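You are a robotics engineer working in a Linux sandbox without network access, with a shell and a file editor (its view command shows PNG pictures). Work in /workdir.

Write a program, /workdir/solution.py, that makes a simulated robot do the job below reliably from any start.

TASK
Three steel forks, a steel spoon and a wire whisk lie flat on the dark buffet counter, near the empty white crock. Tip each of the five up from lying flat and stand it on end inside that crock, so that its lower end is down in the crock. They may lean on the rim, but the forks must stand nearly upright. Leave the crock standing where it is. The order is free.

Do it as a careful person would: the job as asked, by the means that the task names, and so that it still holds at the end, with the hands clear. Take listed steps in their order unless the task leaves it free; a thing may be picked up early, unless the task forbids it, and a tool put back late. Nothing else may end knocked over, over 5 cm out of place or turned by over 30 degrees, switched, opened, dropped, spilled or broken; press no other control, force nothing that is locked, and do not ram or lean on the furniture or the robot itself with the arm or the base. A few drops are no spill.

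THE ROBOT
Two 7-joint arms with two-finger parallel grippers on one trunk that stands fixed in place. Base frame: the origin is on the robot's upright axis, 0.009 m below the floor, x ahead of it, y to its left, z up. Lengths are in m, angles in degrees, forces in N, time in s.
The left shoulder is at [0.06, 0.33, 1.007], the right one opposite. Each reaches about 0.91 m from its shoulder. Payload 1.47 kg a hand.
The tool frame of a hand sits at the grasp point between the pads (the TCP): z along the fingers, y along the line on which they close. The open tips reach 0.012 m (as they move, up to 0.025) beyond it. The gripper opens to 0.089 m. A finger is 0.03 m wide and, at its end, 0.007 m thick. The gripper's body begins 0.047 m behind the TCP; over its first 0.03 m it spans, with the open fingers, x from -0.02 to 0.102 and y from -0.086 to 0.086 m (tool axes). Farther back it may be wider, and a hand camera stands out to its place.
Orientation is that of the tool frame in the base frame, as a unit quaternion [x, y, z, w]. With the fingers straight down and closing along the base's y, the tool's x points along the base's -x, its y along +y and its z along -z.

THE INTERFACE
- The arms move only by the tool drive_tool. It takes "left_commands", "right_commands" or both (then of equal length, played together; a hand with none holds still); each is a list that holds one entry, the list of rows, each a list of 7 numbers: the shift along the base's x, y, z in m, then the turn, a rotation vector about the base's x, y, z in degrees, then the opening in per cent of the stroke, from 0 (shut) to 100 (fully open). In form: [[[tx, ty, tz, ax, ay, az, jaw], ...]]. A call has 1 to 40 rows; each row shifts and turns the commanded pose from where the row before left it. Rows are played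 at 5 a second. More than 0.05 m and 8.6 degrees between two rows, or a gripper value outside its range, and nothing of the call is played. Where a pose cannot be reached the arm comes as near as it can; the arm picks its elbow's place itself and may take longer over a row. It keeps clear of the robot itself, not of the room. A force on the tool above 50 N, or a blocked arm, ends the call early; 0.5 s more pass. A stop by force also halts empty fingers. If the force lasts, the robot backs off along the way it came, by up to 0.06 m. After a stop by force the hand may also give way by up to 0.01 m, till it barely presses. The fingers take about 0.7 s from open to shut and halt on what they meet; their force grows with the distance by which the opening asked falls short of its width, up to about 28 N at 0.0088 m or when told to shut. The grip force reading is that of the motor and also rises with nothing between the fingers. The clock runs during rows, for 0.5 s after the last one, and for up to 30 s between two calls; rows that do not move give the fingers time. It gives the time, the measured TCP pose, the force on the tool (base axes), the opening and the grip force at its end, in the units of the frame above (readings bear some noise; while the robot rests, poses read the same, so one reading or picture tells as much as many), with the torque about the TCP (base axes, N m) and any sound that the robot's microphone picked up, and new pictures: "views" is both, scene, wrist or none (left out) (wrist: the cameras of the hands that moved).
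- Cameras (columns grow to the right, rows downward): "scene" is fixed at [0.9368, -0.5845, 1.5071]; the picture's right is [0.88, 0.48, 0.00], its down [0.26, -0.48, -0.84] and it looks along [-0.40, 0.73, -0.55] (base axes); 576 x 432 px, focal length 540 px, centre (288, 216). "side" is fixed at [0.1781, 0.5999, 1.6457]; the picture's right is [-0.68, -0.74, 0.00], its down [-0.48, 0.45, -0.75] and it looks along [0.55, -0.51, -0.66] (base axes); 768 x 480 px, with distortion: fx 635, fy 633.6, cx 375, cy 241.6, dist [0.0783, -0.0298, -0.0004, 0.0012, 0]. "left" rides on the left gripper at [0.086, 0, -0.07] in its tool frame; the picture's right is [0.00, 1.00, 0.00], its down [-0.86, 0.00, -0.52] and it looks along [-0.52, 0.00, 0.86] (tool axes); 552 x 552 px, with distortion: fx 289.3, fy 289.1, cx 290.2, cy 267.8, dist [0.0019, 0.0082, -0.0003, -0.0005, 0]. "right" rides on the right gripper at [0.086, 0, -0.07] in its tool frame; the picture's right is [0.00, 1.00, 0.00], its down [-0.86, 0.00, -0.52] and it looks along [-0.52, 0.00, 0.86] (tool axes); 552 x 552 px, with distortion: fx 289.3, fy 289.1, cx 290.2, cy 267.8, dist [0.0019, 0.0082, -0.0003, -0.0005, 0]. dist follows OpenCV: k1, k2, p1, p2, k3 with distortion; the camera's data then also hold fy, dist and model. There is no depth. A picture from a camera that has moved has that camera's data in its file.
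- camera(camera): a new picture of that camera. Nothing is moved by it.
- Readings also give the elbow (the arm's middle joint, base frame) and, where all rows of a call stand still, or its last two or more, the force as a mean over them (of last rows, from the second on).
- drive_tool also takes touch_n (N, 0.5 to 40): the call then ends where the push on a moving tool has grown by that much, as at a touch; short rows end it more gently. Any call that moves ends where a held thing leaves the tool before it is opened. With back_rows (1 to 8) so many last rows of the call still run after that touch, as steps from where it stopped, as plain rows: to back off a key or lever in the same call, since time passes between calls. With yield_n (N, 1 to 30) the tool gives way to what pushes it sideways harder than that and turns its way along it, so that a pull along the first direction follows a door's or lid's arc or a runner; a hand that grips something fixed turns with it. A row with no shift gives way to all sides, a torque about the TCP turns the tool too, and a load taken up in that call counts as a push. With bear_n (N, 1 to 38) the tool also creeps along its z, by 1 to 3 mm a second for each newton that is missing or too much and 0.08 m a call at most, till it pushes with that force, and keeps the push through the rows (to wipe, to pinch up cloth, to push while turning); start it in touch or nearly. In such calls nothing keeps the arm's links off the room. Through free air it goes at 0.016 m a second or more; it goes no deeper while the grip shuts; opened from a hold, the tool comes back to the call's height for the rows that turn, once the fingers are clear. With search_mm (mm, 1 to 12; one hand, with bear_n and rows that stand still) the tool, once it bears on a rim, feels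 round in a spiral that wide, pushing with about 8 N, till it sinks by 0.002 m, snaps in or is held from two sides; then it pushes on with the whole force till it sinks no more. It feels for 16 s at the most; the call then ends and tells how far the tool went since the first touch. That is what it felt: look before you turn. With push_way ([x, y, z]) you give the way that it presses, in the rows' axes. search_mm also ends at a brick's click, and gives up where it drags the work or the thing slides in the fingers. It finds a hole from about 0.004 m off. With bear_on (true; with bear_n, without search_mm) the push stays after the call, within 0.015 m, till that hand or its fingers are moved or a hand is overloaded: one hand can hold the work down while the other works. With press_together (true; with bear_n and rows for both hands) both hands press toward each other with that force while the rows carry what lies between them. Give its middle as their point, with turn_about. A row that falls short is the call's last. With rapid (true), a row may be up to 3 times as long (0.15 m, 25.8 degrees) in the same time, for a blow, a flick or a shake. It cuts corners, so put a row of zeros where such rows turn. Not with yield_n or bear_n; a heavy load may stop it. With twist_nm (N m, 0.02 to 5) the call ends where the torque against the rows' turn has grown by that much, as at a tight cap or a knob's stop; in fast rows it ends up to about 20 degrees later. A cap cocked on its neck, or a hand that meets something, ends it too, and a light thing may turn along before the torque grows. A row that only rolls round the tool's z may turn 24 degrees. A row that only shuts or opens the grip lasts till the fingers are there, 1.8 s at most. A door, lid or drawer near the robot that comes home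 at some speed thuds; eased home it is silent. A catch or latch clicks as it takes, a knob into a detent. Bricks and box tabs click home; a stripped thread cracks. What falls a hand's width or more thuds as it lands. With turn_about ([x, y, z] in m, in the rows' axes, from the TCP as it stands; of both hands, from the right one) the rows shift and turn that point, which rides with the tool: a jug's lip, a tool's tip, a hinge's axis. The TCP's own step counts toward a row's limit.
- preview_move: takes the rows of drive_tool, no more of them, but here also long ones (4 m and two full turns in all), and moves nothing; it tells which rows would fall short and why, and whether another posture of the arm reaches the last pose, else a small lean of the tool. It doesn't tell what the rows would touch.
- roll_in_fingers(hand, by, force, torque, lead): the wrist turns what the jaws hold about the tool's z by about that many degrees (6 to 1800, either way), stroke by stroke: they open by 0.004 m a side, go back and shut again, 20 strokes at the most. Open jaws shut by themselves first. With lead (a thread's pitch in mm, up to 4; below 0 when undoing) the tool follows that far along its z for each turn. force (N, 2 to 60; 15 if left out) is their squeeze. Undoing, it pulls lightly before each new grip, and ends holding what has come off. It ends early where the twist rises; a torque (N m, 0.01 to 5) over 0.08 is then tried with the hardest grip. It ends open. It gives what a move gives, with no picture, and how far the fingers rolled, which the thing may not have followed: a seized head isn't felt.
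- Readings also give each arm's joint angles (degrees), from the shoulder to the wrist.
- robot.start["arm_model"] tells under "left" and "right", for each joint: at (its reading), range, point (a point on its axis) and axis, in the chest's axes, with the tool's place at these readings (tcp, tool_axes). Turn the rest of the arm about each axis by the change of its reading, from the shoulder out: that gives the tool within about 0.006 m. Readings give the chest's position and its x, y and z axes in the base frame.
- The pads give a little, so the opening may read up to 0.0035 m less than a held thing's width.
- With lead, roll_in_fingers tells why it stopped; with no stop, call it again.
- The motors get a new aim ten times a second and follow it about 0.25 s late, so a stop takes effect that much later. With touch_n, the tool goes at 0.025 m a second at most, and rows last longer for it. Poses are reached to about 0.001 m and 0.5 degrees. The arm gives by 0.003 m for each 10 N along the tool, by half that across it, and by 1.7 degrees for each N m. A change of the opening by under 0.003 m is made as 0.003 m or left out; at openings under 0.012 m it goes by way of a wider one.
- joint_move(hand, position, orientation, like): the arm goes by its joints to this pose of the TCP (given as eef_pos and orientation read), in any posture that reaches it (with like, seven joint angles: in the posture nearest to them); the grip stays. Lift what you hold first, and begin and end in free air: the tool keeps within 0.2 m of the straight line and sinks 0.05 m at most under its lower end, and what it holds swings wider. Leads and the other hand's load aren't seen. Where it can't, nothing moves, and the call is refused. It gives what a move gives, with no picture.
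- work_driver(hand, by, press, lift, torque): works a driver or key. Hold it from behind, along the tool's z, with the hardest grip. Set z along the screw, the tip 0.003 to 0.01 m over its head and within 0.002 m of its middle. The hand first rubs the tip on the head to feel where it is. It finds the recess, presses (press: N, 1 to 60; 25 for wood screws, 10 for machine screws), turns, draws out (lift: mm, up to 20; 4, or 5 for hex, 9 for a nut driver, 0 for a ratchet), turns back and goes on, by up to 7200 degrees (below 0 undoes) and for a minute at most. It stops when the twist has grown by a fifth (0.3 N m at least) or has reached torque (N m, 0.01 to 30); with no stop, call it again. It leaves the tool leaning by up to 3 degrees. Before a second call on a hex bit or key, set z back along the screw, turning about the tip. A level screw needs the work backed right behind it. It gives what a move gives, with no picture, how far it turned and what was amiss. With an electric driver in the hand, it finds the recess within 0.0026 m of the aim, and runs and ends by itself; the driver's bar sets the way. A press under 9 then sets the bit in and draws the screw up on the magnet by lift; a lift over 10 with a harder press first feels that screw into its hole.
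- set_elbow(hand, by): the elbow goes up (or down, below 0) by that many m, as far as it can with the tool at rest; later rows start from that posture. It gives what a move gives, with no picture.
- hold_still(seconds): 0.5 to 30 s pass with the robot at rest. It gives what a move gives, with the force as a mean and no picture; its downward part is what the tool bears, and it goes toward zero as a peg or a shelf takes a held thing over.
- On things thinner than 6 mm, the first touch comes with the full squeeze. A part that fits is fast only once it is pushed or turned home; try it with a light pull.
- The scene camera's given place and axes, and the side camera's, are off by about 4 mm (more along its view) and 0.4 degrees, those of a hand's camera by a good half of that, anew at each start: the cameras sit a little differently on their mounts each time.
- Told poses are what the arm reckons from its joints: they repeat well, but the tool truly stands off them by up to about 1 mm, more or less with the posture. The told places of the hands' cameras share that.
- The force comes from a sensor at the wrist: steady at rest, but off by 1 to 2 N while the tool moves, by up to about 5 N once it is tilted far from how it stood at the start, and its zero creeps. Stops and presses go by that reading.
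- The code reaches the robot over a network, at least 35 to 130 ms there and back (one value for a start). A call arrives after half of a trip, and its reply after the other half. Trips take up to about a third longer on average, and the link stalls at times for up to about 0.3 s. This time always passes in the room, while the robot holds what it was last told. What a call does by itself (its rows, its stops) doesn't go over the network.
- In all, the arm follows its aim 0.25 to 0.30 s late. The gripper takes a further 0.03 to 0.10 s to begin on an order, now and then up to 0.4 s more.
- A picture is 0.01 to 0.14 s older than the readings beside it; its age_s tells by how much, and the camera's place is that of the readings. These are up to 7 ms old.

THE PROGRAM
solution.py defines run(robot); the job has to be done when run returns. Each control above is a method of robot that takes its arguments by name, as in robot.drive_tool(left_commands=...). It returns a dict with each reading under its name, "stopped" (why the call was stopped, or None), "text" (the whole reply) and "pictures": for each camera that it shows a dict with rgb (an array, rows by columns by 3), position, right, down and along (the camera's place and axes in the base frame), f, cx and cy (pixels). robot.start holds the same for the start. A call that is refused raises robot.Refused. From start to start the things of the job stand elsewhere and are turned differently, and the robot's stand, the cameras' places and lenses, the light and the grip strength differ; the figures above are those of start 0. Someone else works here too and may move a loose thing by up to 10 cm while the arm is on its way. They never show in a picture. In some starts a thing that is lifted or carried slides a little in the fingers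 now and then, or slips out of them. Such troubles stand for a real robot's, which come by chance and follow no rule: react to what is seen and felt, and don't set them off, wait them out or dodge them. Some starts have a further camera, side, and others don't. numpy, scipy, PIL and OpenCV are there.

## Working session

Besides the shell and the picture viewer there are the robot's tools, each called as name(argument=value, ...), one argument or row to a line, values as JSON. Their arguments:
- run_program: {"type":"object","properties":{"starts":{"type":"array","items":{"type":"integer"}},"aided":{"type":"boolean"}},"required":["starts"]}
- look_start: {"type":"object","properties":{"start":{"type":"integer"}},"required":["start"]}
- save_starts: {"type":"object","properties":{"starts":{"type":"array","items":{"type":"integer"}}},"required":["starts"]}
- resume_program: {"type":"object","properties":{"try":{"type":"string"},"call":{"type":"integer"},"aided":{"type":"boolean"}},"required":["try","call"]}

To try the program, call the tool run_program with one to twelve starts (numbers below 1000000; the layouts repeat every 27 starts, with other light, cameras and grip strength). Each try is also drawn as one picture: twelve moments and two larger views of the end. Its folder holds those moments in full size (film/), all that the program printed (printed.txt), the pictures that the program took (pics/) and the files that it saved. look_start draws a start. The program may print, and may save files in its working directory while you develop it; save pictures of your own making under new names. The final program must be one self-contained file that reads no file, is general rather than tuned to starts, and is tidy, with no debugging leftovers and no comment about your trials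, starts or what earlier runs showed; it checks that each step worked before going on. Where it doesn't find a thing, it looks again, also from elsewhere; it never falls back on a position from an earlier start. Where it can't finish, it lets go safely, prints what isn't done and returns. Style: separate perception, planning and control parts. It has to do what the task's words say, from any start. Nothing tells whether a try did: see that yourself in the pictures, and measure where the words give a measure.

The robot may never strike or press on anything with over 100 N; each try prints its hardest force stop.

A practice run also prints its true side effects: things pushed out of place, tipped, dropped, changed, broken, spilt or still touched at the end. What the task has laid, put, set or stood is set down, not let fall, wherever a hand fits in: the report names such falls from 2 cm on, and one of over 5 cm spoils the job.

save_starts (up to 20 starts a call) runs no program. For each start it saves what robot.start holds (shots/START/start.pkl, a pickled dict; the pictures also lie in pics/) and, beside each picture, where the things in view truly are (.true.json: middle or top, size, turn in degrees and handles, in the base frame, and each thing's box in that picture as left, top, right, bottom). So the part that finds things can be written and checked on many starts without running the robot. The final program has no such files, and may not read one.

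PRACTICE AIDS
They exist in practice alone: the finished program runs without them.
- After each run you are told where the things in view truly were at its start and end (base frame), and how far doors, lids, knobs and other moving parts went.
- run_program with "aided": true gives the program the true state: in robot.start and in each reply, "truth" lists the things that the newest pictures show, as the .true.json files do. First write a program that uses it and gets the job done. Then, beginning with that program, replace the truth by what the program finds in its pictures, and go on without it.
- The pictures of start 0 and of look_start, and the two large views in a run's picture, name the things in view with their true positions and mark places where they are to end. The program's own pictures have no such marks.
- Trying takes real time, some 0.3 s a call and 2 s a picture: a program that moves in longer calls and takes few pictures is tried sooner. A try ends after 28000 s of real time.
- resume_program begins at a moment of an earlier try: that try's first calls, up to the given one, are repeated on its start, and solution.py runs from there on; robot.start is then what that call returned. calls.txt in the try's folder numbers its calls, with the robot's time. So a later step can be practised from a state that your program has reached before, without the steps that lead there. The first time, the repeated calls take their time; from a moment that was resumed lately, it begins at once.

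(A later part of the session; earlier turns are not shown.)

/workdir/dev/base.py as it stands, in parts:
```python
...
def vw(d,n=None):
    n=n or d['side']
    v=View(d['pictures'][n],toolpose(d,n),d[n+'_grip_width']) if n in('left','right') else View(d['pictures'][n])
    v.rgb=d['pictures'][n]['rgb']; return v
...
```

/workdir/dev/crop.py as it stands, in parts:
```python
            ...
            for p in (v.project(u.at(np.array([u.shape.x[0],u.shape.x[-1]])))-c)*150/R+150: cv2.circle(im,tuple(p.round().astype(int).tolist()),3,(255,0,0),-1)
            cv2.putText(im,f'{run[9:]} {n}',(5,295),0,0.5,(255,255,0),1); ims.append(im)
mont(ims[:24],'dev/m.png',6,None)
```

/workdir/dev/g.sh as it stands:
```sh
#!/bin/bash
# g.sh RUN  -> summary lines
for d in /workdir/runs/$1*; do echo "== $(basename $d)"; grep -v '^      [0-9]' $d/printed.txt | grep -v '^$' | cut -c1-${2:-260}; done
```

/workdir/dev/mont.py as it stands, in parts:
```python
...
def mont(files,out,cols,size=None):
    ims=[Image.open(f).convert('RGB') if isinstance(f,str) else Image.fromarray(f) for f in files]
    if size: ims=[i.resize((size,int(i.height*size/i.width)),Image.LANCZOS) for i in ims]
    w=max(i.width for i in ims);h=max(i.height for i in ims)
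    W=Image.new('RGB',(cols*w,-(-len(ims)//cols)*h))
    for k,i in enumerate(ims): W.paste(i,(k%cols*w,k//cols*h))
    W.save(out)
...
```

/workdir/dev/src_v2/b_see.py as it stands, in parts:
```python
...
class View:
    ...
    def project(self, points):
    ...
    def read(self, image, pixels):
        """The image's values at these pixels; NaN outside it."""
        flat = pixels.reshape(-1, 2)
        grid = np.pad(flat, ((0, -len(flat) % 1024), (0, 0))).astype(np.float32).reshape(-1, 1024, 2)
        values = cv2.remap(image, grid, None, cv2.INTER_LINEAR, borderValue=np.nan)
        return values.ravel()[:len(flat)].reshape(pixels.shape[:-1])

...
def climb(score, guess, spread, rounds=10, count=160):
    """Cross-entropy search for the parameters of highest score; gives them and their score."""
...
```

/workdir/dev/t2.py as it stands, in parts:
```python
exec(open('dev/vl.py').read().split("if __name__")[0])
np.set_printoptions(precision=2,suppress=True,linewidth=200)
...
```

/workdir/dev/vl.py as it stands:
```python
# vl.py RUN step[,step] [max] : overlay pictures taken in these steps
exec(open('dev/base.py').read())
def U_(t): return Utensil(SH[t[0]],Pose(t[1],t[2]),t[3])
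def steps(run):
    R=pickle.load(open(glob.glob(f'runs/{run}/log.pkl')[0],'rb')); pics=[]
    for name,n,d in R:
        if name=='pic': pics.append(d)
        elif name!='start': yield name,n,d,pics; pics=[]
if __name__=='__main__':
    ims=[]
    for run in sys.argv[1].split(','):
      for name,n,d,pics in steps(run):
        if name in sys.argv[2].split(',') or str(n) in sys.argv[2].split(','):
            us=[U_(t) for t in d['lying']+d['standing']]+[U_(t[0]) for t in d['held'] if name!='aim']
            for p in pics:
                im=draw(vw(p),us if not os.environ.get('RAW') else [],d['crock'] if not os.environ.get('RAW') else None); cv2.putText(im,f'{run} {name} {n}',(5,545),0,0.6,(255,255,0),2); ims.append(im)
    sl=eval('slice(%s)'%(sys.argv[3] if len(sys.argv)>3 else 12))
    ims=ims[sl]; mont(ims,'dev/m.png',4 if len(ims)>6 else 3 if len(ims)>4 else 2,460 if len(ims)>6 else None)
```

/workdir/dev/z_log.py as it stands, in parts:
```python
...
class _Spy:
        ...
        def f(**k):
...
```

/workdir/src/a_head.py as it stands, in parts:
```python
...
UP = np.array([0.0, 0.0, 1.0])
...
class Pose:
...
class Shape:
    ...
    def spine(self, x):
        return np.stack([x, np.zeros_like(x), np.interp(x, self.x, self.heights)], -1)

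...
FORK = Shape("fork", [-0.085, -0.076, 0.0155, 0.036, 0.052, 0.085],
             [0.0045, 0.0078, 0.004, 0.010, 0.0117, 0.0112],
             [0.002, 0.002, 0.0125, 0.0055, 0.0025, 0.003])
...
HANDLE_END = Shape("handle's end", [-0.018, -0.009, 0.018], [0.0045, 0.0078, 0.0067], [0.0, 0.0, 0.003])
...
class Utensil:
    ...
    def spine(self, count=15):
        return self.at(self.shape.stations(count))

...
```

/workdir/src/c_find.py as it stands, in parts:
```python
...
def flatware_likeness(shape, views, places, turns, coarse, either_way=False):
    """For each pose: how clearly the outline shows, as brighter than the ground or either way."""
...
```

run_program(
  starts=[0,16,2,5,6,8],
  aided=true,
)

```text
start 0: the program ran to its end; ended at 410 s after 213 calls; force stops 0; side effects: none; picture: runs/020_start0/film.png
truly, at the start (base frame, m): fork middle [0.743, -0.01, 0.866], turned -2.0 degrees; fork middle [0.702, 0.076, 0.866], turned -3.0 degrees; fork middle [0.706, 0.146, 0.866], turned -3.0 degrees; spoon middle [0.725, -0.112, 0.866], turned 20.0 degrees; cutlery crock middle [0.882, 0.067, 0.927], turned -3.0 degrees; whisk middle [0.762, 0.301, 0.886], turned -149.0 degrees
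truly, at the end (base frame, m): fork middle [0.873, 0.108, 0.948], turned -42.0 degrees; fork middle [0.852, 0.041, 0.948], turned 0.0 degrees; fork middle [0.841, 0.081, 0.949], turned -18.0 degrees; spoon middle [0.907, 0.039, 0.946], turned 156.0 degrees; cutlery crock middle [0.882, 0.067, 0.927], turned -3.0 degrees; whisk middle [0.92, 0.063, 1.008], turned -7.0 degrees; serving tongs middle [0.639, -0.365, 0.902], turned -89.0 degrees; bread loaf middle [0.743, -0.288, 0.923], turned -90.0 degrees; bread loaf middle [0.733, -0.464, 0.923], turned -90.0 degrees; bread board middle [0.688, -0.374, 0.873], turned -89.0 degrees
truly, parts that move: milk jug lid turns from 0 (shut) to 85 (open) degrees: -0 at the start, -0 to -0 on the way, -0 at the end; oat rings dispenser knob turns from 0 (shut) to 360 (open) degrees: -0 at the start, -0 to -0 on the way, -0 at the end; granola dispenser knob turns from 0 (shut) to 360 (open) degrees: -0 at the start, -0 to -0 on the way, -0 at the end; cereal cabinet drawer slides from 0 (shut) to 400 (open) mm: 0 at the start, 0 to 0 on the way, 0 at the end; cereal-side toaster cancel button slides from 0 (shut) to 2 (open) mm: -0 at the start, -0 to -0 on the way, -0 at the end; cereal-side toaster browning dial turns from 0 (shut) to 250 (open) degrees: 100 at the start, 100 to 100 on the way, 100 at the end; cereal-side toaster lever slides from 0 (shut) to 76 (open) mm: -0 at the start, -0 to -0 on the way, -0 at the end; corn flakes dispenser knob turns from 0 (shut) to 360 (open) degrees: -0 at the start, -0 to -0 on the way, -0 at the end

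start 16: the program ran to its end; ended at 530 s after 274 calls; force stops 0; side effects: none; picture: runs/020_start16/film.png
truly, at the start (base frame, m): fork middle [0.631, 0.235, 0.861], turned -168.0 degrees; fork middle [0.606, 0.287, 0.86], turned 6.0 degrees; fork middle [0.598, 0.357, 0.86], turned 6.0 degrees; spoon middle [0.656, 0.12, 0.861], turned -168.0 degrees; cutlery crock middle [0.785, 0.308, 0.922], turned 6.0 degrees; whisk middle [0.655, 0.507, 0.881], turned 39.0 degrees; serving tongs middle [0.617, -0.158, 0.897], turned -80.0 degrees; bread loaf middle [0.706, -0.066, 0.918], turned -81.0 degrees; bread board middle [0.666, -0.159, 0.868], turned -80.0 degrees
truly, at the end (base frame, m): fork middle [0.742, 0.305, 0.943], turned -15.0 degrees; fork middle [0.762, 0.272, 0.944], turned 49.0 degrees; fork middle [0.76, 0.341, 0.943], turned -54.0 degrees; spoon middle [0.812, 0.278, 0.942], turned 146.0 degrees; cutlery crock middle [0.785, 0.308, 0.922], turned 6.0 degrees; whisk middle [0.812, 0.342, 1.003], turned 30.0 degrees; butter portion middle [0.966, -0.325, 1.201], turned -84.0 degrees; serving tongs middle [0.617, -0.158, 0.897], turned -80.0 degrees; bread loaf middle [0.726, -0.24, 0.918], turned -81.0 degrees; bread loaf middle [0.706, -0.066, 0.918], turned -81.0 degrees; bread board middle [0.666, -0.159, 0.868], turned -80.0 degrees; peanut butter portion middle [0.975, -0.385, 1.202], turned -82.0 degrees; butter portion middle [1.028, -0.32, 1.201], turned -86.0 degrees
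truly, parts that move: granola dispenser knob turns from 0 (shut) to 360 (open) degrees: -0 at the start, -0 to -0 on the way, -0 at the end; cereal-side toaster cancel button slides from 0 (shut) to 2 (open) mm: -0 at the start, -0 to -0 on the way, -0 at the end; cereal cabinet drawer slides from 0 (shut) to 400 (open) mm: 38.6 at the start, 38.6 to 38.6 on the way, 38.6 at the end; cereal-side toaster browning dial turns from 0 (shut) to 250 (open) degrees: 100 at the start, 100 to 100 on the way, 100 at the end; cereal-side toaster lever slides from 0 (shut) to 76 (open) mm: -0 at the start, -0 to -0 on the way, -0 at the end; milk jug lid turns from 0 (shut) to 85 (open) degrees: -0 at the start, -0 to -0 on the way, -0 at the end; granola dispenser lid turns from 0 (shut) to 88 (open) degrees: -0 at the start, -0 to -0 on the way, -0 at the end; oat rings dispenser lid turns from 0 (shut) to 88 (open) degrees: -0 at the start, -0 to -0 on the way, -0 at the end

start 2: the program ran to its end; ended at 450 s after 233 calls; force stops 0; side effects: none; picture: runs/020_start2/film.png
truly, at the start (base frame, m): fork middle [0.636, 0.09, 0.862], turned -3.0 degrees; fork middle [0.64, 0.16, 0.862], turned -3.0 degrees; fork middle [0.658, 0.259, 0.862], turned -133.0 degrees; spoon middle [0.706, -0.003, 0.862], turned 5.0 degrees; cutlery crock middle [0.82, 0.15, 0.923], turned -3.0 degrees; whisk middle [0.712, 0.406, 0.882], turned -17.0 degrees
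truly, at the end (base frame, m): fork middle [0.803, 0.189, 0.945], turned -63.0 degrees; fork middle [0.791, 0.122, 0.944], turned 34.0 degrees; fork middle [0.781, 0.16, 0.944], turned -25.0 degrees; spoon middle [0.84, 0.116, 0.943], turned 126.0 degrees; cutlery crock middle [0.82, 0.15, 0.923], turned -3.0 degrees; whisk middle [0.851, 0.178, 1.004], turned 26.0 degrees; serving tongs middle [0.575, -0.281, 0.898], turned -89.0 degrees; butter portion middle [0.891, -0.504, 1.202], turned -94.0 degrees; bread loaf middle [0.669, -0.38, 0.919], turned -90.0 degrees; bread loaf middle [0.679, -0.205, 0.919], turned -90.0 degrees; bread board middle [0.624, -0.29, 0.869], turned -89.0 degrees; peanut butter portion middle [0.891, -0.565, 1.203], turned -92.0 degrees; butter portion middle [0.953, -0.51, 1.202], turned -96.0 degrees
truly, parts that move: milk jug lid turns from 0 (shut) to 85 (open) degrees: -0 at the start, -0 to -0 on the way, -0 at the end; granola dispenser knob turns from 0 (shut) to 360 (open) degrees: -0 at the start, -0 to -0 on the way, -0 at the end; cereal-side toaster cancel button slides from 0 (shut) to 2 (open) mm: -0 at the start, -0 to -0 on the way, -0 at the end; cereal cabinet drawer slides from 0 (shut) to 400 (open) mm: 0 at the start, 0 to 0 on the way, 0 at the end; cereal-side toaster browning dial turns from 0 (shut) to 250 (open) degrees: 100 at the start, 100 to 100 on the way, 100 at the end; cereal-side toaster lever slides from 0 (shut) to 76 (open) mm: -0 at the start, -0 to -0 on the way, -0 at the end; oat rings dispenser knob turns from 0 (shut) to 360 (open) degrees: -0 at the start, -0 to -0 on the way, -0 at the end; granola dispenser lid turns from 0 (shut) to 88 (open) degrees: -0 at the start, -0 to -0 on the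 way, -0 at the end

start 5: the program ran to its end; ended at 431 s after 220 calls; force stops 0; side effects: none; picture: runs/020_start5/film.png
truly, at the start (base frame, m): fork middle [0.622, 0.028, 0.861], turned -6.0 degrees; fork middle [0.629, 0.098, 0.861], turned -6.0 degrees; fork middle [0.728, 0.182, 0.861], turned 39.0 degrees; spoon middle [0.609, -0.086, 0.862], turned -42.0 degrees; cutlery crock middle [0.778, 0.034, 0.922], turned -5.0 degrees; whisk middle [0.727, 0.319, 0.881], turned 167.0 degrees; serving tongs middle [0.543, -0.34, 0.898], turned -92.0 degrees; bread loaf middle [0.651, -0.268, 0.919], turned -93.0 degrees
truly, at the end (base frame, m): fork middle [0.745, 0.009, 0.946], turned 27.0 degrees; fork middle [0.772, 0.074, 0.943], turned -75.0 degrees; fork middle [0.742, 0.049, 0.946], turned 148.0 degrees; spoon middle [0.796, -0.001, 0.943], turned 115.0 degrees; cutlery crock middle [0.778, 0.034, 0.922], turned -5.0 degrees; whisk middle [0.807, 0.035, 0.989], turned -6.0 degrees; serving tongs middle [0.543, -0.34, 0.898], turned -92.0 degrees; bread loaf middle [0.633, -0.443, 0.919], turned -93.0 degrees; bread loaf middle [0.651, -0.268, 0.919], turned -93.0 degrees; bread board middle [0.592, -0.351, 0.869], turned -92.0 degrees; butter portion middle [0.848, -0.578, 1.202], turned -97.0 degrees
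truly, parts that move: cereal-side toaster cancel button slides from 0 (shut) to 2 (open) mm: -0 at the start, -0 to -0 on the way, -0 at the end; granola dispenser knob turns from 0 (shut) to 360 (open) degrees: -0 at the start, -0 to -0 on the way, -0 at the end; cereal-side toaster browning dial turns from 0 (shut) to 250 (open) degrees: 100 at the start, 100 to 100 on the way, 100 at the end; cereal-side toaster lever slides from 0 (shut) to 76 (open) mm: -0 at the start, -0 to -0 on the way, -0 at the end; cereal cabinet drawer slides from 0 (shut) to 400 (open) mm: 0 at the start, 0 to 0 on the way, 0 at the end; oat rings dispenser knob turns from 0 (shut) to 360 (open) degrees: -0 at the start, -0 to -0 on the way, -0 at the end; granola dispenser lid turns from 0 (shut) to 88 (open) degrees: -0 at the start, -0 to -0 on the way, -0 at the end; oat rings dispenser lid turns from 0 (shut) to 88 (open) degrees: -0 at the start, -0 to -0 on the way, -0 at the end

start 6: the program ran to its end; ended at 507 s after 281 calls; force stops 0; side effects: none; picture: runs/020_start6/film.png
truly, at the start (base frame, m): fork middle [0.645, 0.095, 0.852], turned -4.0 degrees; fork middle [0.649, 0.165, 0.852], turned -4.0 degrees; fork middle [0.669, 0.237, 0.852], turned -8.0 degrees; spoon middle [0.636, 0.006, 0.852], turned -4.0 degrees; cutlery crock middle [0.811, 0.13, 0.913], turned 76.0 degrees; whisk middle [0.742, 0.358, 0.872], turned 151.0 degrees; serving tongs middle [0.581, -0.276, 0.888], turned -90.0 degrees
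truly, at the end (base frame, m): fork middle [0.77, 0.136, 0.934], turned -14.0 degrees; fork middle [0.784, 0.097, 0.935], turned 37.0 degrees; fork middle [0.798, 0.169, 0.934], turned -70.0 degrees; spoon middle [0.829, 0.095, 0.933], turned 128.0 degrees; cutlery crock middle [0.811, 0.13, 0.913], turned 76.0 degrees; whisk middle [0.849, 0.135, 0.994], turned 1.0 degrees; serving tongs middle [0.581, -0.276, 0.888], turned -90.0 degrees; bread loaf middle [0.674, -0.376, 0.909], turned -91.0 degrees; bread loaf middle [0.686, -0.2, 0.909], turned -91.0 degrees; bread board middle [0.63, -0.285, 0.859], turned -90.0 degrees
truly, parts that move: cereal-side toaster cancel button slides from 0 (shut) to 2 (open) mm: -0 at the start, -0 to -0 on the way, -0 at the end; granola dispenser knob turns from 0 (shut) to 360 (open) degrees: -0 at the start, -0 to -0 on the way, -0 at the end; cereal cabinet drawer slides from 0 (shut) to 400 (open) mm: 35.8 at the start, 35.8 to 35.8 on the way, 35.8 at the end; cereal-side toaster browning dial turns from 0 (shut) to 250 (open) degrees: 100 at the start, 100 to 100 on the way, 100 at the end; cereal-side toaster lever slides from 0 (shut) to 76 (open) mm: -0 at the start, -0 to -0 on the way, -0 at the end; milk jug lid turns from 0 (shut) to 85 (open) degrees: -0 at the start, -0 to -0 on the way, -0 at the end; oat rings dispenser knob turns from 0 (shut) to 360 (open) degrees: -0 at the start, -0 to -0 on the way, -0 at the end; corn flakes dispenser knob turns from 0 (shut) to 360 (open) degrees: -0 at the start, -0 to -0 on the way, -0 at the end

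start 8: the program ran to its end; ended at 620 s after 334 calls; force stops 0; side effects: none; picture: runs/020_start8/film.png
truly, at the start (base frame, m): fork middle [0.532, -0.383, 0.859], turned 125.0 degrees; crock top [0.701, -0.444, 0.858], turned -47.0 degrees; fork middle [0.577, -0.313, 0.859], turned -47.0 degrees; fork middle [0.718, -0.312, 0.859], turned -44.0 degrees; spoon middle [0.517, -0.505, 0.859], turned -44.0 degrees; cutlery crock middle [0.701, -0.444, 0.92], turned -47.0 degrees; whisk middle [0.79, -0.217, 0.879], turned -73.0 degrees; bread loaf middle [0.355, -0.605, 0.916], turned -134.0 degrees; serving tongs middle [0.227, -0.589, 0.895], turned -133.0 degrees
truly, at the end (base frame, m): fork middle [0.689, -0.402, 0.942], turned -67.0 degrees; fork middle [0.673, -0.47, 0.94], turned 31.0 degrees; fork middle [0.661, -0.432, 0.941], turned -22.0 degrees; spoon middle [0.724, -0.473, 0.939], turned 134.0 degrees; cutlery crock middle [0.701, -0.444, 0.92], turned -47.0 degrees; whisk middle [0.74, -0.449, 0.993], turned -40.0 degrees; apple middle [1.001, 0.134, 1.073], turned -72.0 degrees
truly, parts that move: chafing dish lid turns from 0 (shut) to 68 (open) degrees: -0 at the start, -0 to -0 on the way, -0 at the end; chafing dish heat dial turns from 0 (shut) to 120 (open) degrees: 0 at the start, 0 to 0 on the way, 0 at the end; milk jug lid turns from 0 (shut) to 85 (open) degrees: -0 at the start, -0 to -0 on the way, -0 at the end; granola dispenser knob turns from 0 (shut) to 360 (open) degrees: -0 at the start, -0 to -0 on the way, -0 at the end; cereal-side toaster cancel button slides from 0 (shut) to 2 (open) mm: -0 at the start, -0 to -0 on the way, -0 at the end; cereal-side toaster browning dial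 turns from 0 (shut) to 250 (open) degrees: 100 at the start, 100 to 100 on the way, 100 at the end; cereal-side toaster lever slides from 0 (shut) to 76 (open) mm: -0 at the start, -0 to -0 on the way, -0 at the end; cereal cabinet drawer slides from 0 (shut) to 400 (open) mm: 0 at the start, 0 to 0 on the way, 0 at the end
```

```bash
cd /workdir && dev/g.sh 020 400 | grep -v -E '^# (pick [fs]|survey|inspect True crock \[[^]]*\], 0\.[5-9][0-9]* score 0.00)' | sed -E 's/\| ([swf])\[[^]]*\] t([0-9]+) \|/| \1\2 |/g; s/\| ([swf])\[[^]]*\] t([0-9]+) \|/| \1\2 |/g; s/ +/ /g' | cut -c1-170
```

```text
== 020_start0
# confirm [-45, -10, 10, 55, 8, 0] dz -2 0.48, [0 0 0] crock [-0.1, 0.6, 0. ], 0.76 s[-10 -2 -1] t81
# pick w [0.764, 0.305, 0.859] -148 s0.80 aim 0.63 st -0.025 w 0.0203 [5 3 1] t4
# confirm [45, -10, 14, 33, 8, 0] dz -4 0.57, [ 2 -23 -4] crock [-0.1, 0.6, 0. ], 0.74 s[-10 -3 -1] t81 | w[-3 6 -4] t73
# confirm [180, 0, 8, 75, 8, 0] dz 1 0.41, [0 0 0] crock [0. , 0.4, 0. ], 0.75 s[-10 -3 -1] t81 | w73 | f[ 0 0 -2] t98
# inspect True crock [ 6.3, 1.9, -0. ], 0.49 score 0.00 shift [ 0. -0. 0] turn [0. 0. 0] err [-3 1 -2] t95
# confirm [119, -20, 8, 75, 8, 0] dz 2 0.55, [0 0 0] crock [-0.2, 0.6, -0. ], 0.74 s[-10 -3 -1] t81 | w73 | f98 | f[ 4 -1 -1] t101
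# inspect True crock [6.2, 2.1, 0. ], 0.48 score 0.00 shift [0. 0. 0] turn [0. 0. 0] err [-3 0 -2] t96
# confirm [-119, 20, 8, 75, 8, 0] dz 1 0.68, [0 0 0] crock [-0.4, 0.8, 0. ], 0.71 s[-10 -3 -1] t81 | w73 | f98 | f102 | f[ 3 -2 -1] t101
All five stand in the crock
== 020_start16
Looking again: the spoon is no longer where it was
# confirm [-45, -50, 12, 55, 0, 0] dz -2 0.76, [0 0 0] crock [0.1, 1.1, 0. ], 0.75 s[ 0 1 -1] t86
# pick w [0.652, 0.503, 0.855] 39 s0.78 aim 1.03 st 0.040 w 0.0407 [-5 -4 2] t2
# inspect False crock [-6.1, -3.4, 0. ], 0.53 score 0.68 shift [-3. -1. -0] turn [-0. -1. 4] err [-4 -2 -8] t88
# inspect True crock [-6. , -3.4, -0. ], 0.56 score 0.68 shift [-3. -1. -0] turn [-0. -1. 4] err [-4 0 -8] t87
# confirm [45, -20, 14, 75, 0, 0] dz -5 0.63, [-3 -1 -0] crock [-0. , 1.2, 0. ], 0.71 s[ 0 1 -1] t86 | w[-3 -4 -3] t83
# confirm [125, -50, 8, 75, 0, 0] dz 0 0.52, [0 0 0] crock [0.2, 1.3, 0. ], 0.69 s[ 0 1 -1] t86 | w83 | f[4 0 0] t99
Looking again: stopped in row 11 (left hand): the held thing left the tool; the commanded pose is now the measured one
# PREVIEW left hand would fall short: row 12, 13, 14, 15 (row 12: the arm is stretched; short by 0.006 m and 2.0 degrees; another posture of the arm reaches the last pose
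# PREVIEW left hand would fall short: row 12, 13, 14 (row 12: the arm is stretched; short by 0.013 m and 2.0 degrees; another posture of the arm reaches the last pose)
# PREVIEW left hand would fall short: row 15, 16, 17 (row 15: the arm is stretched; short by 0.017 m and 4.0 degrees; another posture of the arm reaches the last pose)
# PREVIEW left hand would fall short: row 14, 15, 16, 17 (row 14: the arm is stretched; short by 0.008 m and 2.0 degrees; another posture of the arm reaches the last pose
# PREVIEW left hand would fall short: row 12, 13, 14, 15 (row 12: the arm is stretched; short by 0.011 m and 2.0 degrees; another posture of the arm reaches the last pose
# confirm [181, -10, 8, 75, 0, 0] dz -0 0.61, [0 0 0] crock [-0.1, 1.1, 0. ], 0.7 s[ 0 1 -1] t86 | w83 | f99 | f[3 1 0] t99
# inspect True crock [-6.2, -3.3, 0. ], 0.49 score 0.00 shift [ 0. -0. -0] turn [0. 0. 0] err [-3 -3 -1] t89
# confirm [-125, 50, 8, 75, 0, 0] dz 2 0.48, [0 0 0] crock [-0.1, 1.2, 0. ], 0.69 s[ 0 1 -1] t86 | w83 | f99 | f99 | f[ 0 0 -1] t98
All five stand in the crock
== 020_start2
Looking again: the spoon did not come up with the fingers
# confirm [-45, -40, 12, 75, 8, 0] dz 1 0.79, [0 0 0] crock [ 0.5, 0.3, -0. ], 0.63 s[ 0 2 -1] t82
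# pick w [0.714, 0.406, 0.856] -16 s0.85 aim 1.06 st 0.040 w 0.0436 [ 2 -1 2] t2
# confirm [45, 0, 14, 75, 0, 0] dz 2 0.66, [-4 1 4] crock [1. , 0.1, 0. ], 0.58 s[ 0 2 -1] t82 | w[-4 -2 1] t80
# confirm [125, -50, 8, 75, 8, 0] dz 2 0.53, [0 0 0] crock [0.6, 0.2, 0. ], 0.62 s[ 0 2 -1] t82 | w80 | f[ 3 0 -2] t98
# confirm [180, 0, 8, 55, 0, 0] dz 1 0.57, [0 0 0] crock [-0. , 0.4, 0. ], 0.66 s[ 0 2 -1] t82 | w80 | f98 | f[-1 0 -1] t101
# PREVIEW left hand would fall short: row 6 (row 6: the arm can't take that pose from this posture; short by 0.006 m and 7.0 degrees; another posture of the arm reaches t
# inspect True crock [-0.7, 5.6, -0. ], 0.48 score 0.00 shift [ 0. -0. -0] turn [0. 0. 0] err [-3 -2 -3] t95
# confirm [-125, 50, 8, 75, 8, 0] dz -0 0.47, [0 0 0] crock [-0.2, 0.3, 0. ], 0.65 s[ 0 2 -1] t82 | w80 | f98 | f101 | f[-1 0 -1] t100
All five stand in the crock
== 020_start5
# confirm [-45, -40, 12, 75, 8, 0] dz -1 0.77, [0 0 0] crock [-0.5, 0.8, 0. ], 0.73 s[-1 0 -2] t83
# pick w [0.73, 0.32, 0.856] 166 s0.75 aim 0.65 st -0.025 w 0.0206 [5 0 2] t1
# confirm [45, 0, 14, 33, 0, 0] dz -2 0.42, [ 1 -20 -5] crock [-0.5, 0.6, 0. ], 0.72 s[-1 0 -2] t83 | w[10 0 11] t56
Looking again: stopped in row 5 (left hand): the held thing left the tool; the commanded pose is now the measured one
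# confirm [125, -50, 8, 75, 8, 0] dz -1 0.48, [0 0 0] crock [-0.8, 0.6, 0. ], 0.69 s[-1 0 -2] t83 | w56 | f[ 0 1 -1] t102
# confirm [180, 0, 8, 55, 0, 0] dz -2 0.48, [0 0 0] crock [-0.5, 0.7, 0. ], 0.69 s[-1 0 -2] t83 | w59 | f102 | f[-1 3 -3] t86
# inspect True crock [-1.5, 4.5, 0. ], 0.48 score 0.00 shift [-0. 0. -0] turn [0. 0. 0] err [-1 -1 -4] t94
# confirm [-125, 50, 8, 75, 8, 0] dz -2 0.51, [0 0 0] crock [-0.7, 0.6, 0. ], 0.68 s[-1 0 -2] t83 | w58 | f102 | f85 | f[ 1 2 -3] t90
All five stand in the crock
== 020_start6
Looking again: the spoon is no longer where it was
# confirm [-45, -40, 12, 75, 8, 0] dz 0 0.79, [0 0 0] crock [-0.4, 0.2, 0. ], 0.75 s[ 2 0 -1] t82
# pick w [0.743, 0.355, 0.846] 152 s0.77 aim 0.66 st -0.025 w 0.0216 [4 0 2] t7
# PREVIEW left hand would fall short: row 22, 23, 24, 25 (row 22: joint 3, 7 at its end (1 is at the shoulder); short by 0.001 m and 4.0 degrees; another posture of the a
# PREVIEW left hand would fall short: row 22, 23, 24, 25 (row 22: joint 3, 7 at its end (1 is at the shoulder); short by 0.002 m and 7.0 degrees; another posture of the a
# PREVIEW left hand would fall short: row 22, 23, 24, 25 (row 22: joint 3, 7 at its end (1 is at the shoulder); short by 0.006 m and 8.0 degrees; another posture of the a
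# PREVIEW left hand would fall short: row 21, 22, 23, 24, 25 (row 21: joint 3, 7 at its end (1 is at the shoulder); short by 0.003 m and 5.0 degrees; another posture of t
# PREVIEW left hand would fall short: row 22, 23, 24, 25, 26, 27 (row 22: joint 1, 3, 7 at its end (1 is at the shoulder); short by 0.009 m and 7.0 degrees; another postu
# PREVIEW left hand would fall short: row 23, 24, 25, 27 (row 23: joint 1, 3, 7 at its end (1 is at the shoulder); short by 0.011 m and 8.0 degrees; another posture of th
# PREVIEW left hand would fall short: row 21, 23, 24, 26 (row 21: joint 1, 3, 7 at its end (1 is at the shoulder); short by 0.009 m and 8.0 degrees; another posture of th
# PREVIEW left hand would fall short: row 23, 24, 25 (row 23: joint 3, 7 at its end (1 is at the shoulder); short by 0.008 m and 8.0 degrees; another posture of the arm r
# PREVIEW left hand would fall short: row 23, 24, 25, 26 (row 23: joint 3, 7 at its end (1 is at the shoulder); short by 0.007 m and 6.0 degrees; another posture of the a
# PREVIEW left hand would fall short: row 21, 22, 23, 24, 25 (row 21: joint 1, 3, 7 at its end (1 is at the shoulder); short by 0.009 m and 7.0 degrees; another posture o
# PREVIEW left hand would fall short: row 22, 23, 24, 25 (row 22: joint 3, 7 at its end (1 is at the shoulder); short by 0.007 m and 7.0 degrees; another posture of the a
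# PREVIEW left hand would fall short: row 23, 24, 25, 26 (row 23: joint 3, 7 at its end (1 is at the shoulder); short by 0.008 m and 6.0 degrees; another posture of the a
# PREVIEW left hand would fall short: row 25, 26, 27, 28, 29, 30 (row 25: joint 2, 7 at its end (1 is at the shoulder); short by 0.008 m and 6.0 degrees; another posture 
# PREVIEW left hand would fall short: row 24, 25, 26, 27, 28, 29 (row 24: joint 2, 7 at its end (1 is at the shoulder); short by 0.004 m and 4.0 degrees; another posture 
# PREVIEW left hand would fall short: row 10 (row 10: the arm can't take that pose from this posture; short by 0.005 m and 5.0 degrees; another posture of the arm reaches
# PREVIEW left hand would fall short: row 13 (row 13: joint 3, 7 at its end (1 is at the shoulder); short by 0.011 m and 2.0 degrees; another posture of the arm reaches t
# PREVIEW left hand would fall short: row 11, 12 (row 11: the arm can't take that pose from this posture; short by 0.001 m and 3.0 degrees; another posture of the arm rea
# PREVIEW left hand would fall short: row 8 (row 8: the arm can't take that pose from this posture; short by 0.003 m and 3.0 degrees; another posture of the arm reaches t
# PREVIEW left hand would fall short: row 9 (row 9: joint 3 at its end (1 is at the shoulder); short by 0.005 m and 7.0 degrees; another posture of the arm reaches the la
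# PREVIEW left hand would fall short: row 9 (row 9: the arm can't take that pose from this posture; short by 0.016 m and 3.0 degrees; another posture of the arm reaches t
# PREVIEW left hand would fall short: row 14, 16 (row 14: joint 3, 7 at its end (1 is at the shoulder); short by 0.013 m and 2.0 degrees; another posture of the arm reach
# PREVIEW left hand would fall short: row 13, 14, 15, 16 (row 13: the arm is stretched; short by 0.011 m and 2.0 degrees; another posture of the arm reaches the last pose
# PREVIEW left hand would fall short: row 14 (row 14: joint 3, 7 at its end (1 is at the shoulder); short by 0.023 m and 3.0 degrees; another posture of the arm reaches t
# PREVIEW left hand would fall short: row 16, 18 (row 16: joint 3, 7 at its end (1 is at the shoulder); short by 0.012 m and 2.0 degrees; another posture of the arm reach
# PREVIEW left hand would fall short: row 10 (row 10: the arm can't take that pose from this posture; short by 0.009 m and 5.0 degrees; another posture of the arm reaches
# PREVIEW left hand would fall short: row 14, 15, 16, 17 (row 14: the arm is stretched; short by 0.019 m and 3.0 degrees; another posture of the arm reaches the last pose
Looking again: no free way was found for the arm
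# pick w [0.743, 0.355, 0.846] 152 s0.76 aim 0.67 st -0.025 w 0.0221 [2 1 2] t0
# confirm [45, 0, 14, 33, 0, 0] dz 1 0.69, [ 2 -18 -1] crock [-0.4, 0.2, -0. ], 0.73 s[ 2 0 -1] t82 | w[-3 -2 -2] t72
# confirm [125, -50, 8, 75, 8, 0] dz 2 0.51, [0 0 0] crock [-0.5, 0.2, 0. ], 0.72 s[ 2 0 -1] t82 | w72 | f[ 1 -2 0] t100
# confirm [180, 0, 8, 75, 0, 0] dz 1 0.41, [0 0 0] crock [-0.7, 0.1, 0. ], 0.72 s[ 2 0 -1] t82 | w72 | f100 | f[2 2 0] t99
# confirm [-125, 50, 8, 75, 8, 0] dz 1 0.51, [0 0 0] crock [-0.6, 0.2, 0. ], 0.71 s[ 2 0 -1] t82 | w72 | f100 | f99 | f[-3 3 -1] t98
All five stand in the crock
== 020_start8
# confirm [-45, -40, 12, 75, 0, 0] dz 4 0.78, [0 0 0] crock [ 7.6, -1.4, 0. ], 0.48 s[4 0 0] t80
Looking again: the whisk is no longer where it was
# confirm [125, -50, 8, 75, 0, 0] dz 5 0.4, [0 0 0] crock [-0.5, 0.2, 0. ], 0.47 s[ 4 -1 0] t80 | f[ 0 -2 -1] t98
# confirm [181, -10, 8, 75, 0, 0] dz 6 0.39, [0 0 0] crock [-0.8, -0.3, -0. ], 0.47 s[ 4 -1 0] t79 | f98 | f[ 4 -6 0] t101
# confirm [-125, 50, 8, 75, 0, 0] dz 3 0.49, [0 0 0] crock [-1.1, -0.2, 0. ], 0.47 s[ 4 -1 0] t79 | f98 | f101 | f[ 4 -3 1] t103
Looking again: nothing that is left can be taken
Looking again: nothing that is left can be taken
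# pick w [0.843, -0.155, 0.853] -60 s0.66 aim 0.94 st -0.050 w 0.0199 [-7 0 4] t37
# pick w [0.819, -0.2, 0.853] -46 s0.00 aim 0.99 st 0.040 w 0.0408 [-8 0 9] t37
# inspect False crock [-1.9, -5.3, 0. ], 0.39 score 0.57 shift [13. 6. 0] turn [-0. -3. -4] err [ 0 8 -10] t86
# inspect False crock [-2.1, -5. , 0. ], 0.43 score 0.52 shift [15. 5. -2] turn [-0. -7. -3] err [-1 2 -8] t87
# inspect True crock [-2.4, -4.7, 0. ], 0.41 score 0.52 shift [15. 5. -2] turn [-0. -7. -3] err [-1 3 -8] t83
Looking again: the whisk is not seen standing where it was set
Looking again: nothing that is left can be taken
Looking again: nothing that is left can be taken
Looking again: nothing that is left can be taken
Looking again: nothing that is left can be taken
Looking again: nothing that is left can be taken
Not done: a whisk is not known to stand in the crock
```

```bash
cd /workdir && cat > dev/crop2.py <<'E'
exec(open('dev/vl.py').read().split("if __name")[0])
ims=[]
for run in sys.argv[1].split(','):
    for name,n,d,pics in steps(run):
        if name=='confirm':
          for p in pics[-int(os.environ.get('N',1)):]:
            v=vw(p); c=v.project(d['crock']+0.14*UP).astype(int); R=int(os.environ.get('R',110))
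            im=cv2.getRectSubPix(v.rgb,(2*R,2*R),tuple(map(float,c))); im=cv2.resize(im,(300,300),interpolation=cv2.INTER_CUBIC)
            cv2.putText(im,f'{run[9:]} {n}',(5,295),0,0.5,(255,255,0),1); ims.append(im)
mont(ims[:20],'dev/m.png',5,None)
E
python3 dev/crop2.py 020_start0,020_start5,020_start6,020_start8
```

```text
(no output)
```

View /workdir/dev/m.png

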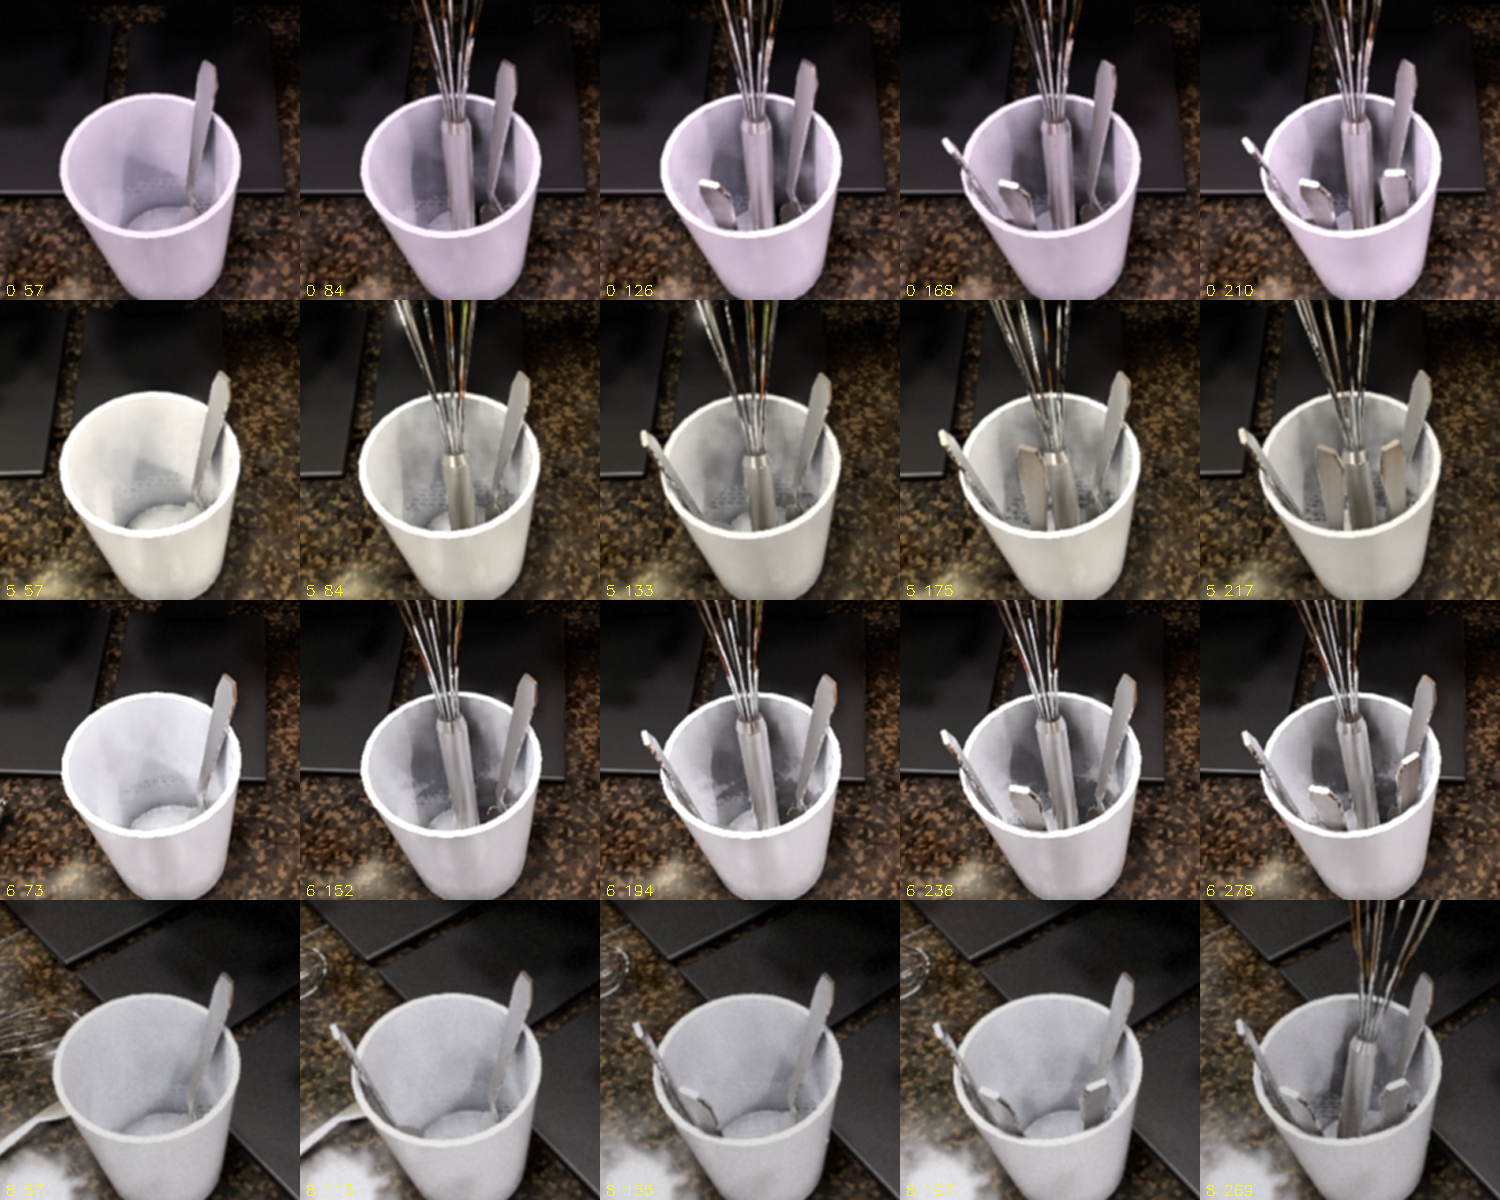

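```bash
cd /workdir && cat > dev/t2.py <<'E'
exec(open('dev/vl.py').read().split("if __name__")[0])
np.set_printoptions(precision=2,suppress=True,linewidth=200)
def stub(u): return Utensil(HANDLE_END,u.pose@Pose(u.shape.spine(u.shape.x[0])-HANDLE_END.spine(HANDLE_END.x[0]),np.eye(3)))
def fit2(g,V,B):
    spread=np.array([0.003,0.005,0.003,12,0,2])
    def poses(c):
        T=g.pose.turn@Rot.from_rotvec(c[:,3:],degrees=True).as_matrix(); return g.pose(c[:,:3]),T
    def L(s,coarse):
        P=poses(s*spread); return flatware_likeness(HANDLE_END,V,*P,coarse,True)-(flatware_likeness(HANDLE_END,B,*P,coarse,True) if B else 0)
    best=np.zeros(6)
    for coarse,w in((True,1),(False,.3)): best,_=climb(lambda s:L(s,coarse)-0.004*(s**2).sum(1),best,[w]*6,7)
    return L(best[None],True)[0],L(best[None],False)[0]
for run in sorted(glob.glob('runs/020*')):
    C=[(d,[vw(p) for p in pics[-2:]]) for name,n,d,pics in steps(run[5:]) if name=='confirm']
    for i,(d,V) in enumerate(C):
        u=U_(d['standing'][-1])
        if u.shape is not FORK or i<2: continue
        g=stub(u); f=lambda a:(100*np.array(a)).round().astype(int)
        print(run[14:],i,'pos',f(fit2(g,V,None)),'neg',f(fit2(g,C[i-1][1],None)),'| diff pos',f(fit2(g,V,C[i-1][1])),'neg',f(fit2(g,C[i-1][1],C[i-2][1])))
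E
python3 dev/t2.py; for s in 0 2 5 6 8 16; do grep -v '^$' runs/020_start$s/printed.txt | grep -v -E 'PREV|^ *0 ' | grep -A2 -E '^# pick.*st (-0.07|-0.025|0.04)' | grep -o -E 'pick .|q \[[^]]*\]' | tr -d ',' | paste - - - | sed "s/^/$s /" | head -3; done
```

```text
0 2 pos [41 35] neg [31 19] | diff pos [23 27] neg [15  9]
0 3 pos [54 38] neg [49 31] | diff pos [21 16] neg [0 4]
0 4 pos [66 48] neg [67 49] | diff pos [29 25] neg [2 4]
16 2 pos [53 36] neg [39 25] | diff pos [22 21] neg [19 12]
16 3 pos [61 45] neg [59 38] | diff pos [11 16] neg [3 7]
16 4 pos [50 31] neg [44 29] | diff pos [18 14] neg [3 6]
2 2 pos [52 43] neg [42 30] | diff pos [20 22] neg [11 14]
2 3 pos [54 41] neg [58 39] | diff pos [17 22] neg [ 8 10]
2 4 pos [59 39] neg [50 36] | diff pos [21 16] neg [2 2]
5 2 pos [45 35] neg [35 19] | diff pos [27 27] neg [5 4]
5 3 pos [48 39] neg [53 40] | diff pos [13 13] neg [10 10]
5 4 pos [51 35] neg [43 26] | diff pos [5 8] neg [5 6]
6 2 pos [50 36] neg [49 32] | diff pos [26 28] neg [15  9]
6 3 pos [41 37] neg [49 36] | diff pos [ 9 23] neg [13 10]
6 4 pos [52 41] neg [53 41] | diff pos [17 21] neg [3 5]
8 2 pos [39 28] neg [28 17] | diff pos [ 6 12] neg [ 6 10]
8 3 pos [49 33] neg [40 29] | diff pos [16 11] neg [2 2]
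0 pick s	q [23 22 2 101 19 2 159]	q [19 44 -2 53 23 24 154]
0 pick w	q [-2 28 8 90 45 20 120]	q [18 44 -4 54 26 25 151]
0 pick f	q [32 22 -15 100 22 7 163]	q [32 32 -20 72 25 18 164]
2 pick s	q [-104 -29 105 104 80 53 98]	q [-143 -47 114 58 91 74 105]
2 pick w	q [-122 -71 84 117 141 73 -88]	q [-117 -84 73 84 148 42 -58]
2 pick f	q [-109 -40 98 97 87 73 92]	q [-153 -50 110 50 97 90 99]
5 pick s	q [-20 14 48 109 34 25 119]	q [-8 36 38 64 17 44 124]
5 pick w	q [-61 45 78 109 -77 20 -145]	q [-20 48 71 70 -69 44 -149]
5 pick f	q [-118 -27 117 95 73 66 89]	q [-146 -46 120 51 88 85 98]
6 pick s	q [-102 -31 103 105 83 54 96]	q [-139 -47 111 61 93 74 103]
6 pick w	q [-140 -13 158 118 -36 -1 -138]	q [-176 -76 100 34 -76 -77 120]
6 pick w	q [-54 25 55 115 -30 2 -176]	q [-19 38 49 73 -48 32 -154]
8 pick s	q [7 -10 -3 128 -57 46 -91]	q [4 11 -6 87 -41 54 -115]
8 pick f	q [10 0 4 114 -50 62 -83]	q [6 15 0 80 -44 70 -104]
8 pick f	q [40 -11 -28 129 -57 33 -107]	q [47 -5 -54 107 -23 33 -154]
16 pick s	q [-71 7 76 118 45 30 108]	q [-34 35 45 64 8 53 133]
16 pick w	q [-169 -28 129 117 -56 -54 52]	q [-142 -29 126 102 -26 -35 44]
16 pick f	q [-150 -14 130 103 60 64 85]	q [-170 -41 129 50 76 89 104]
```

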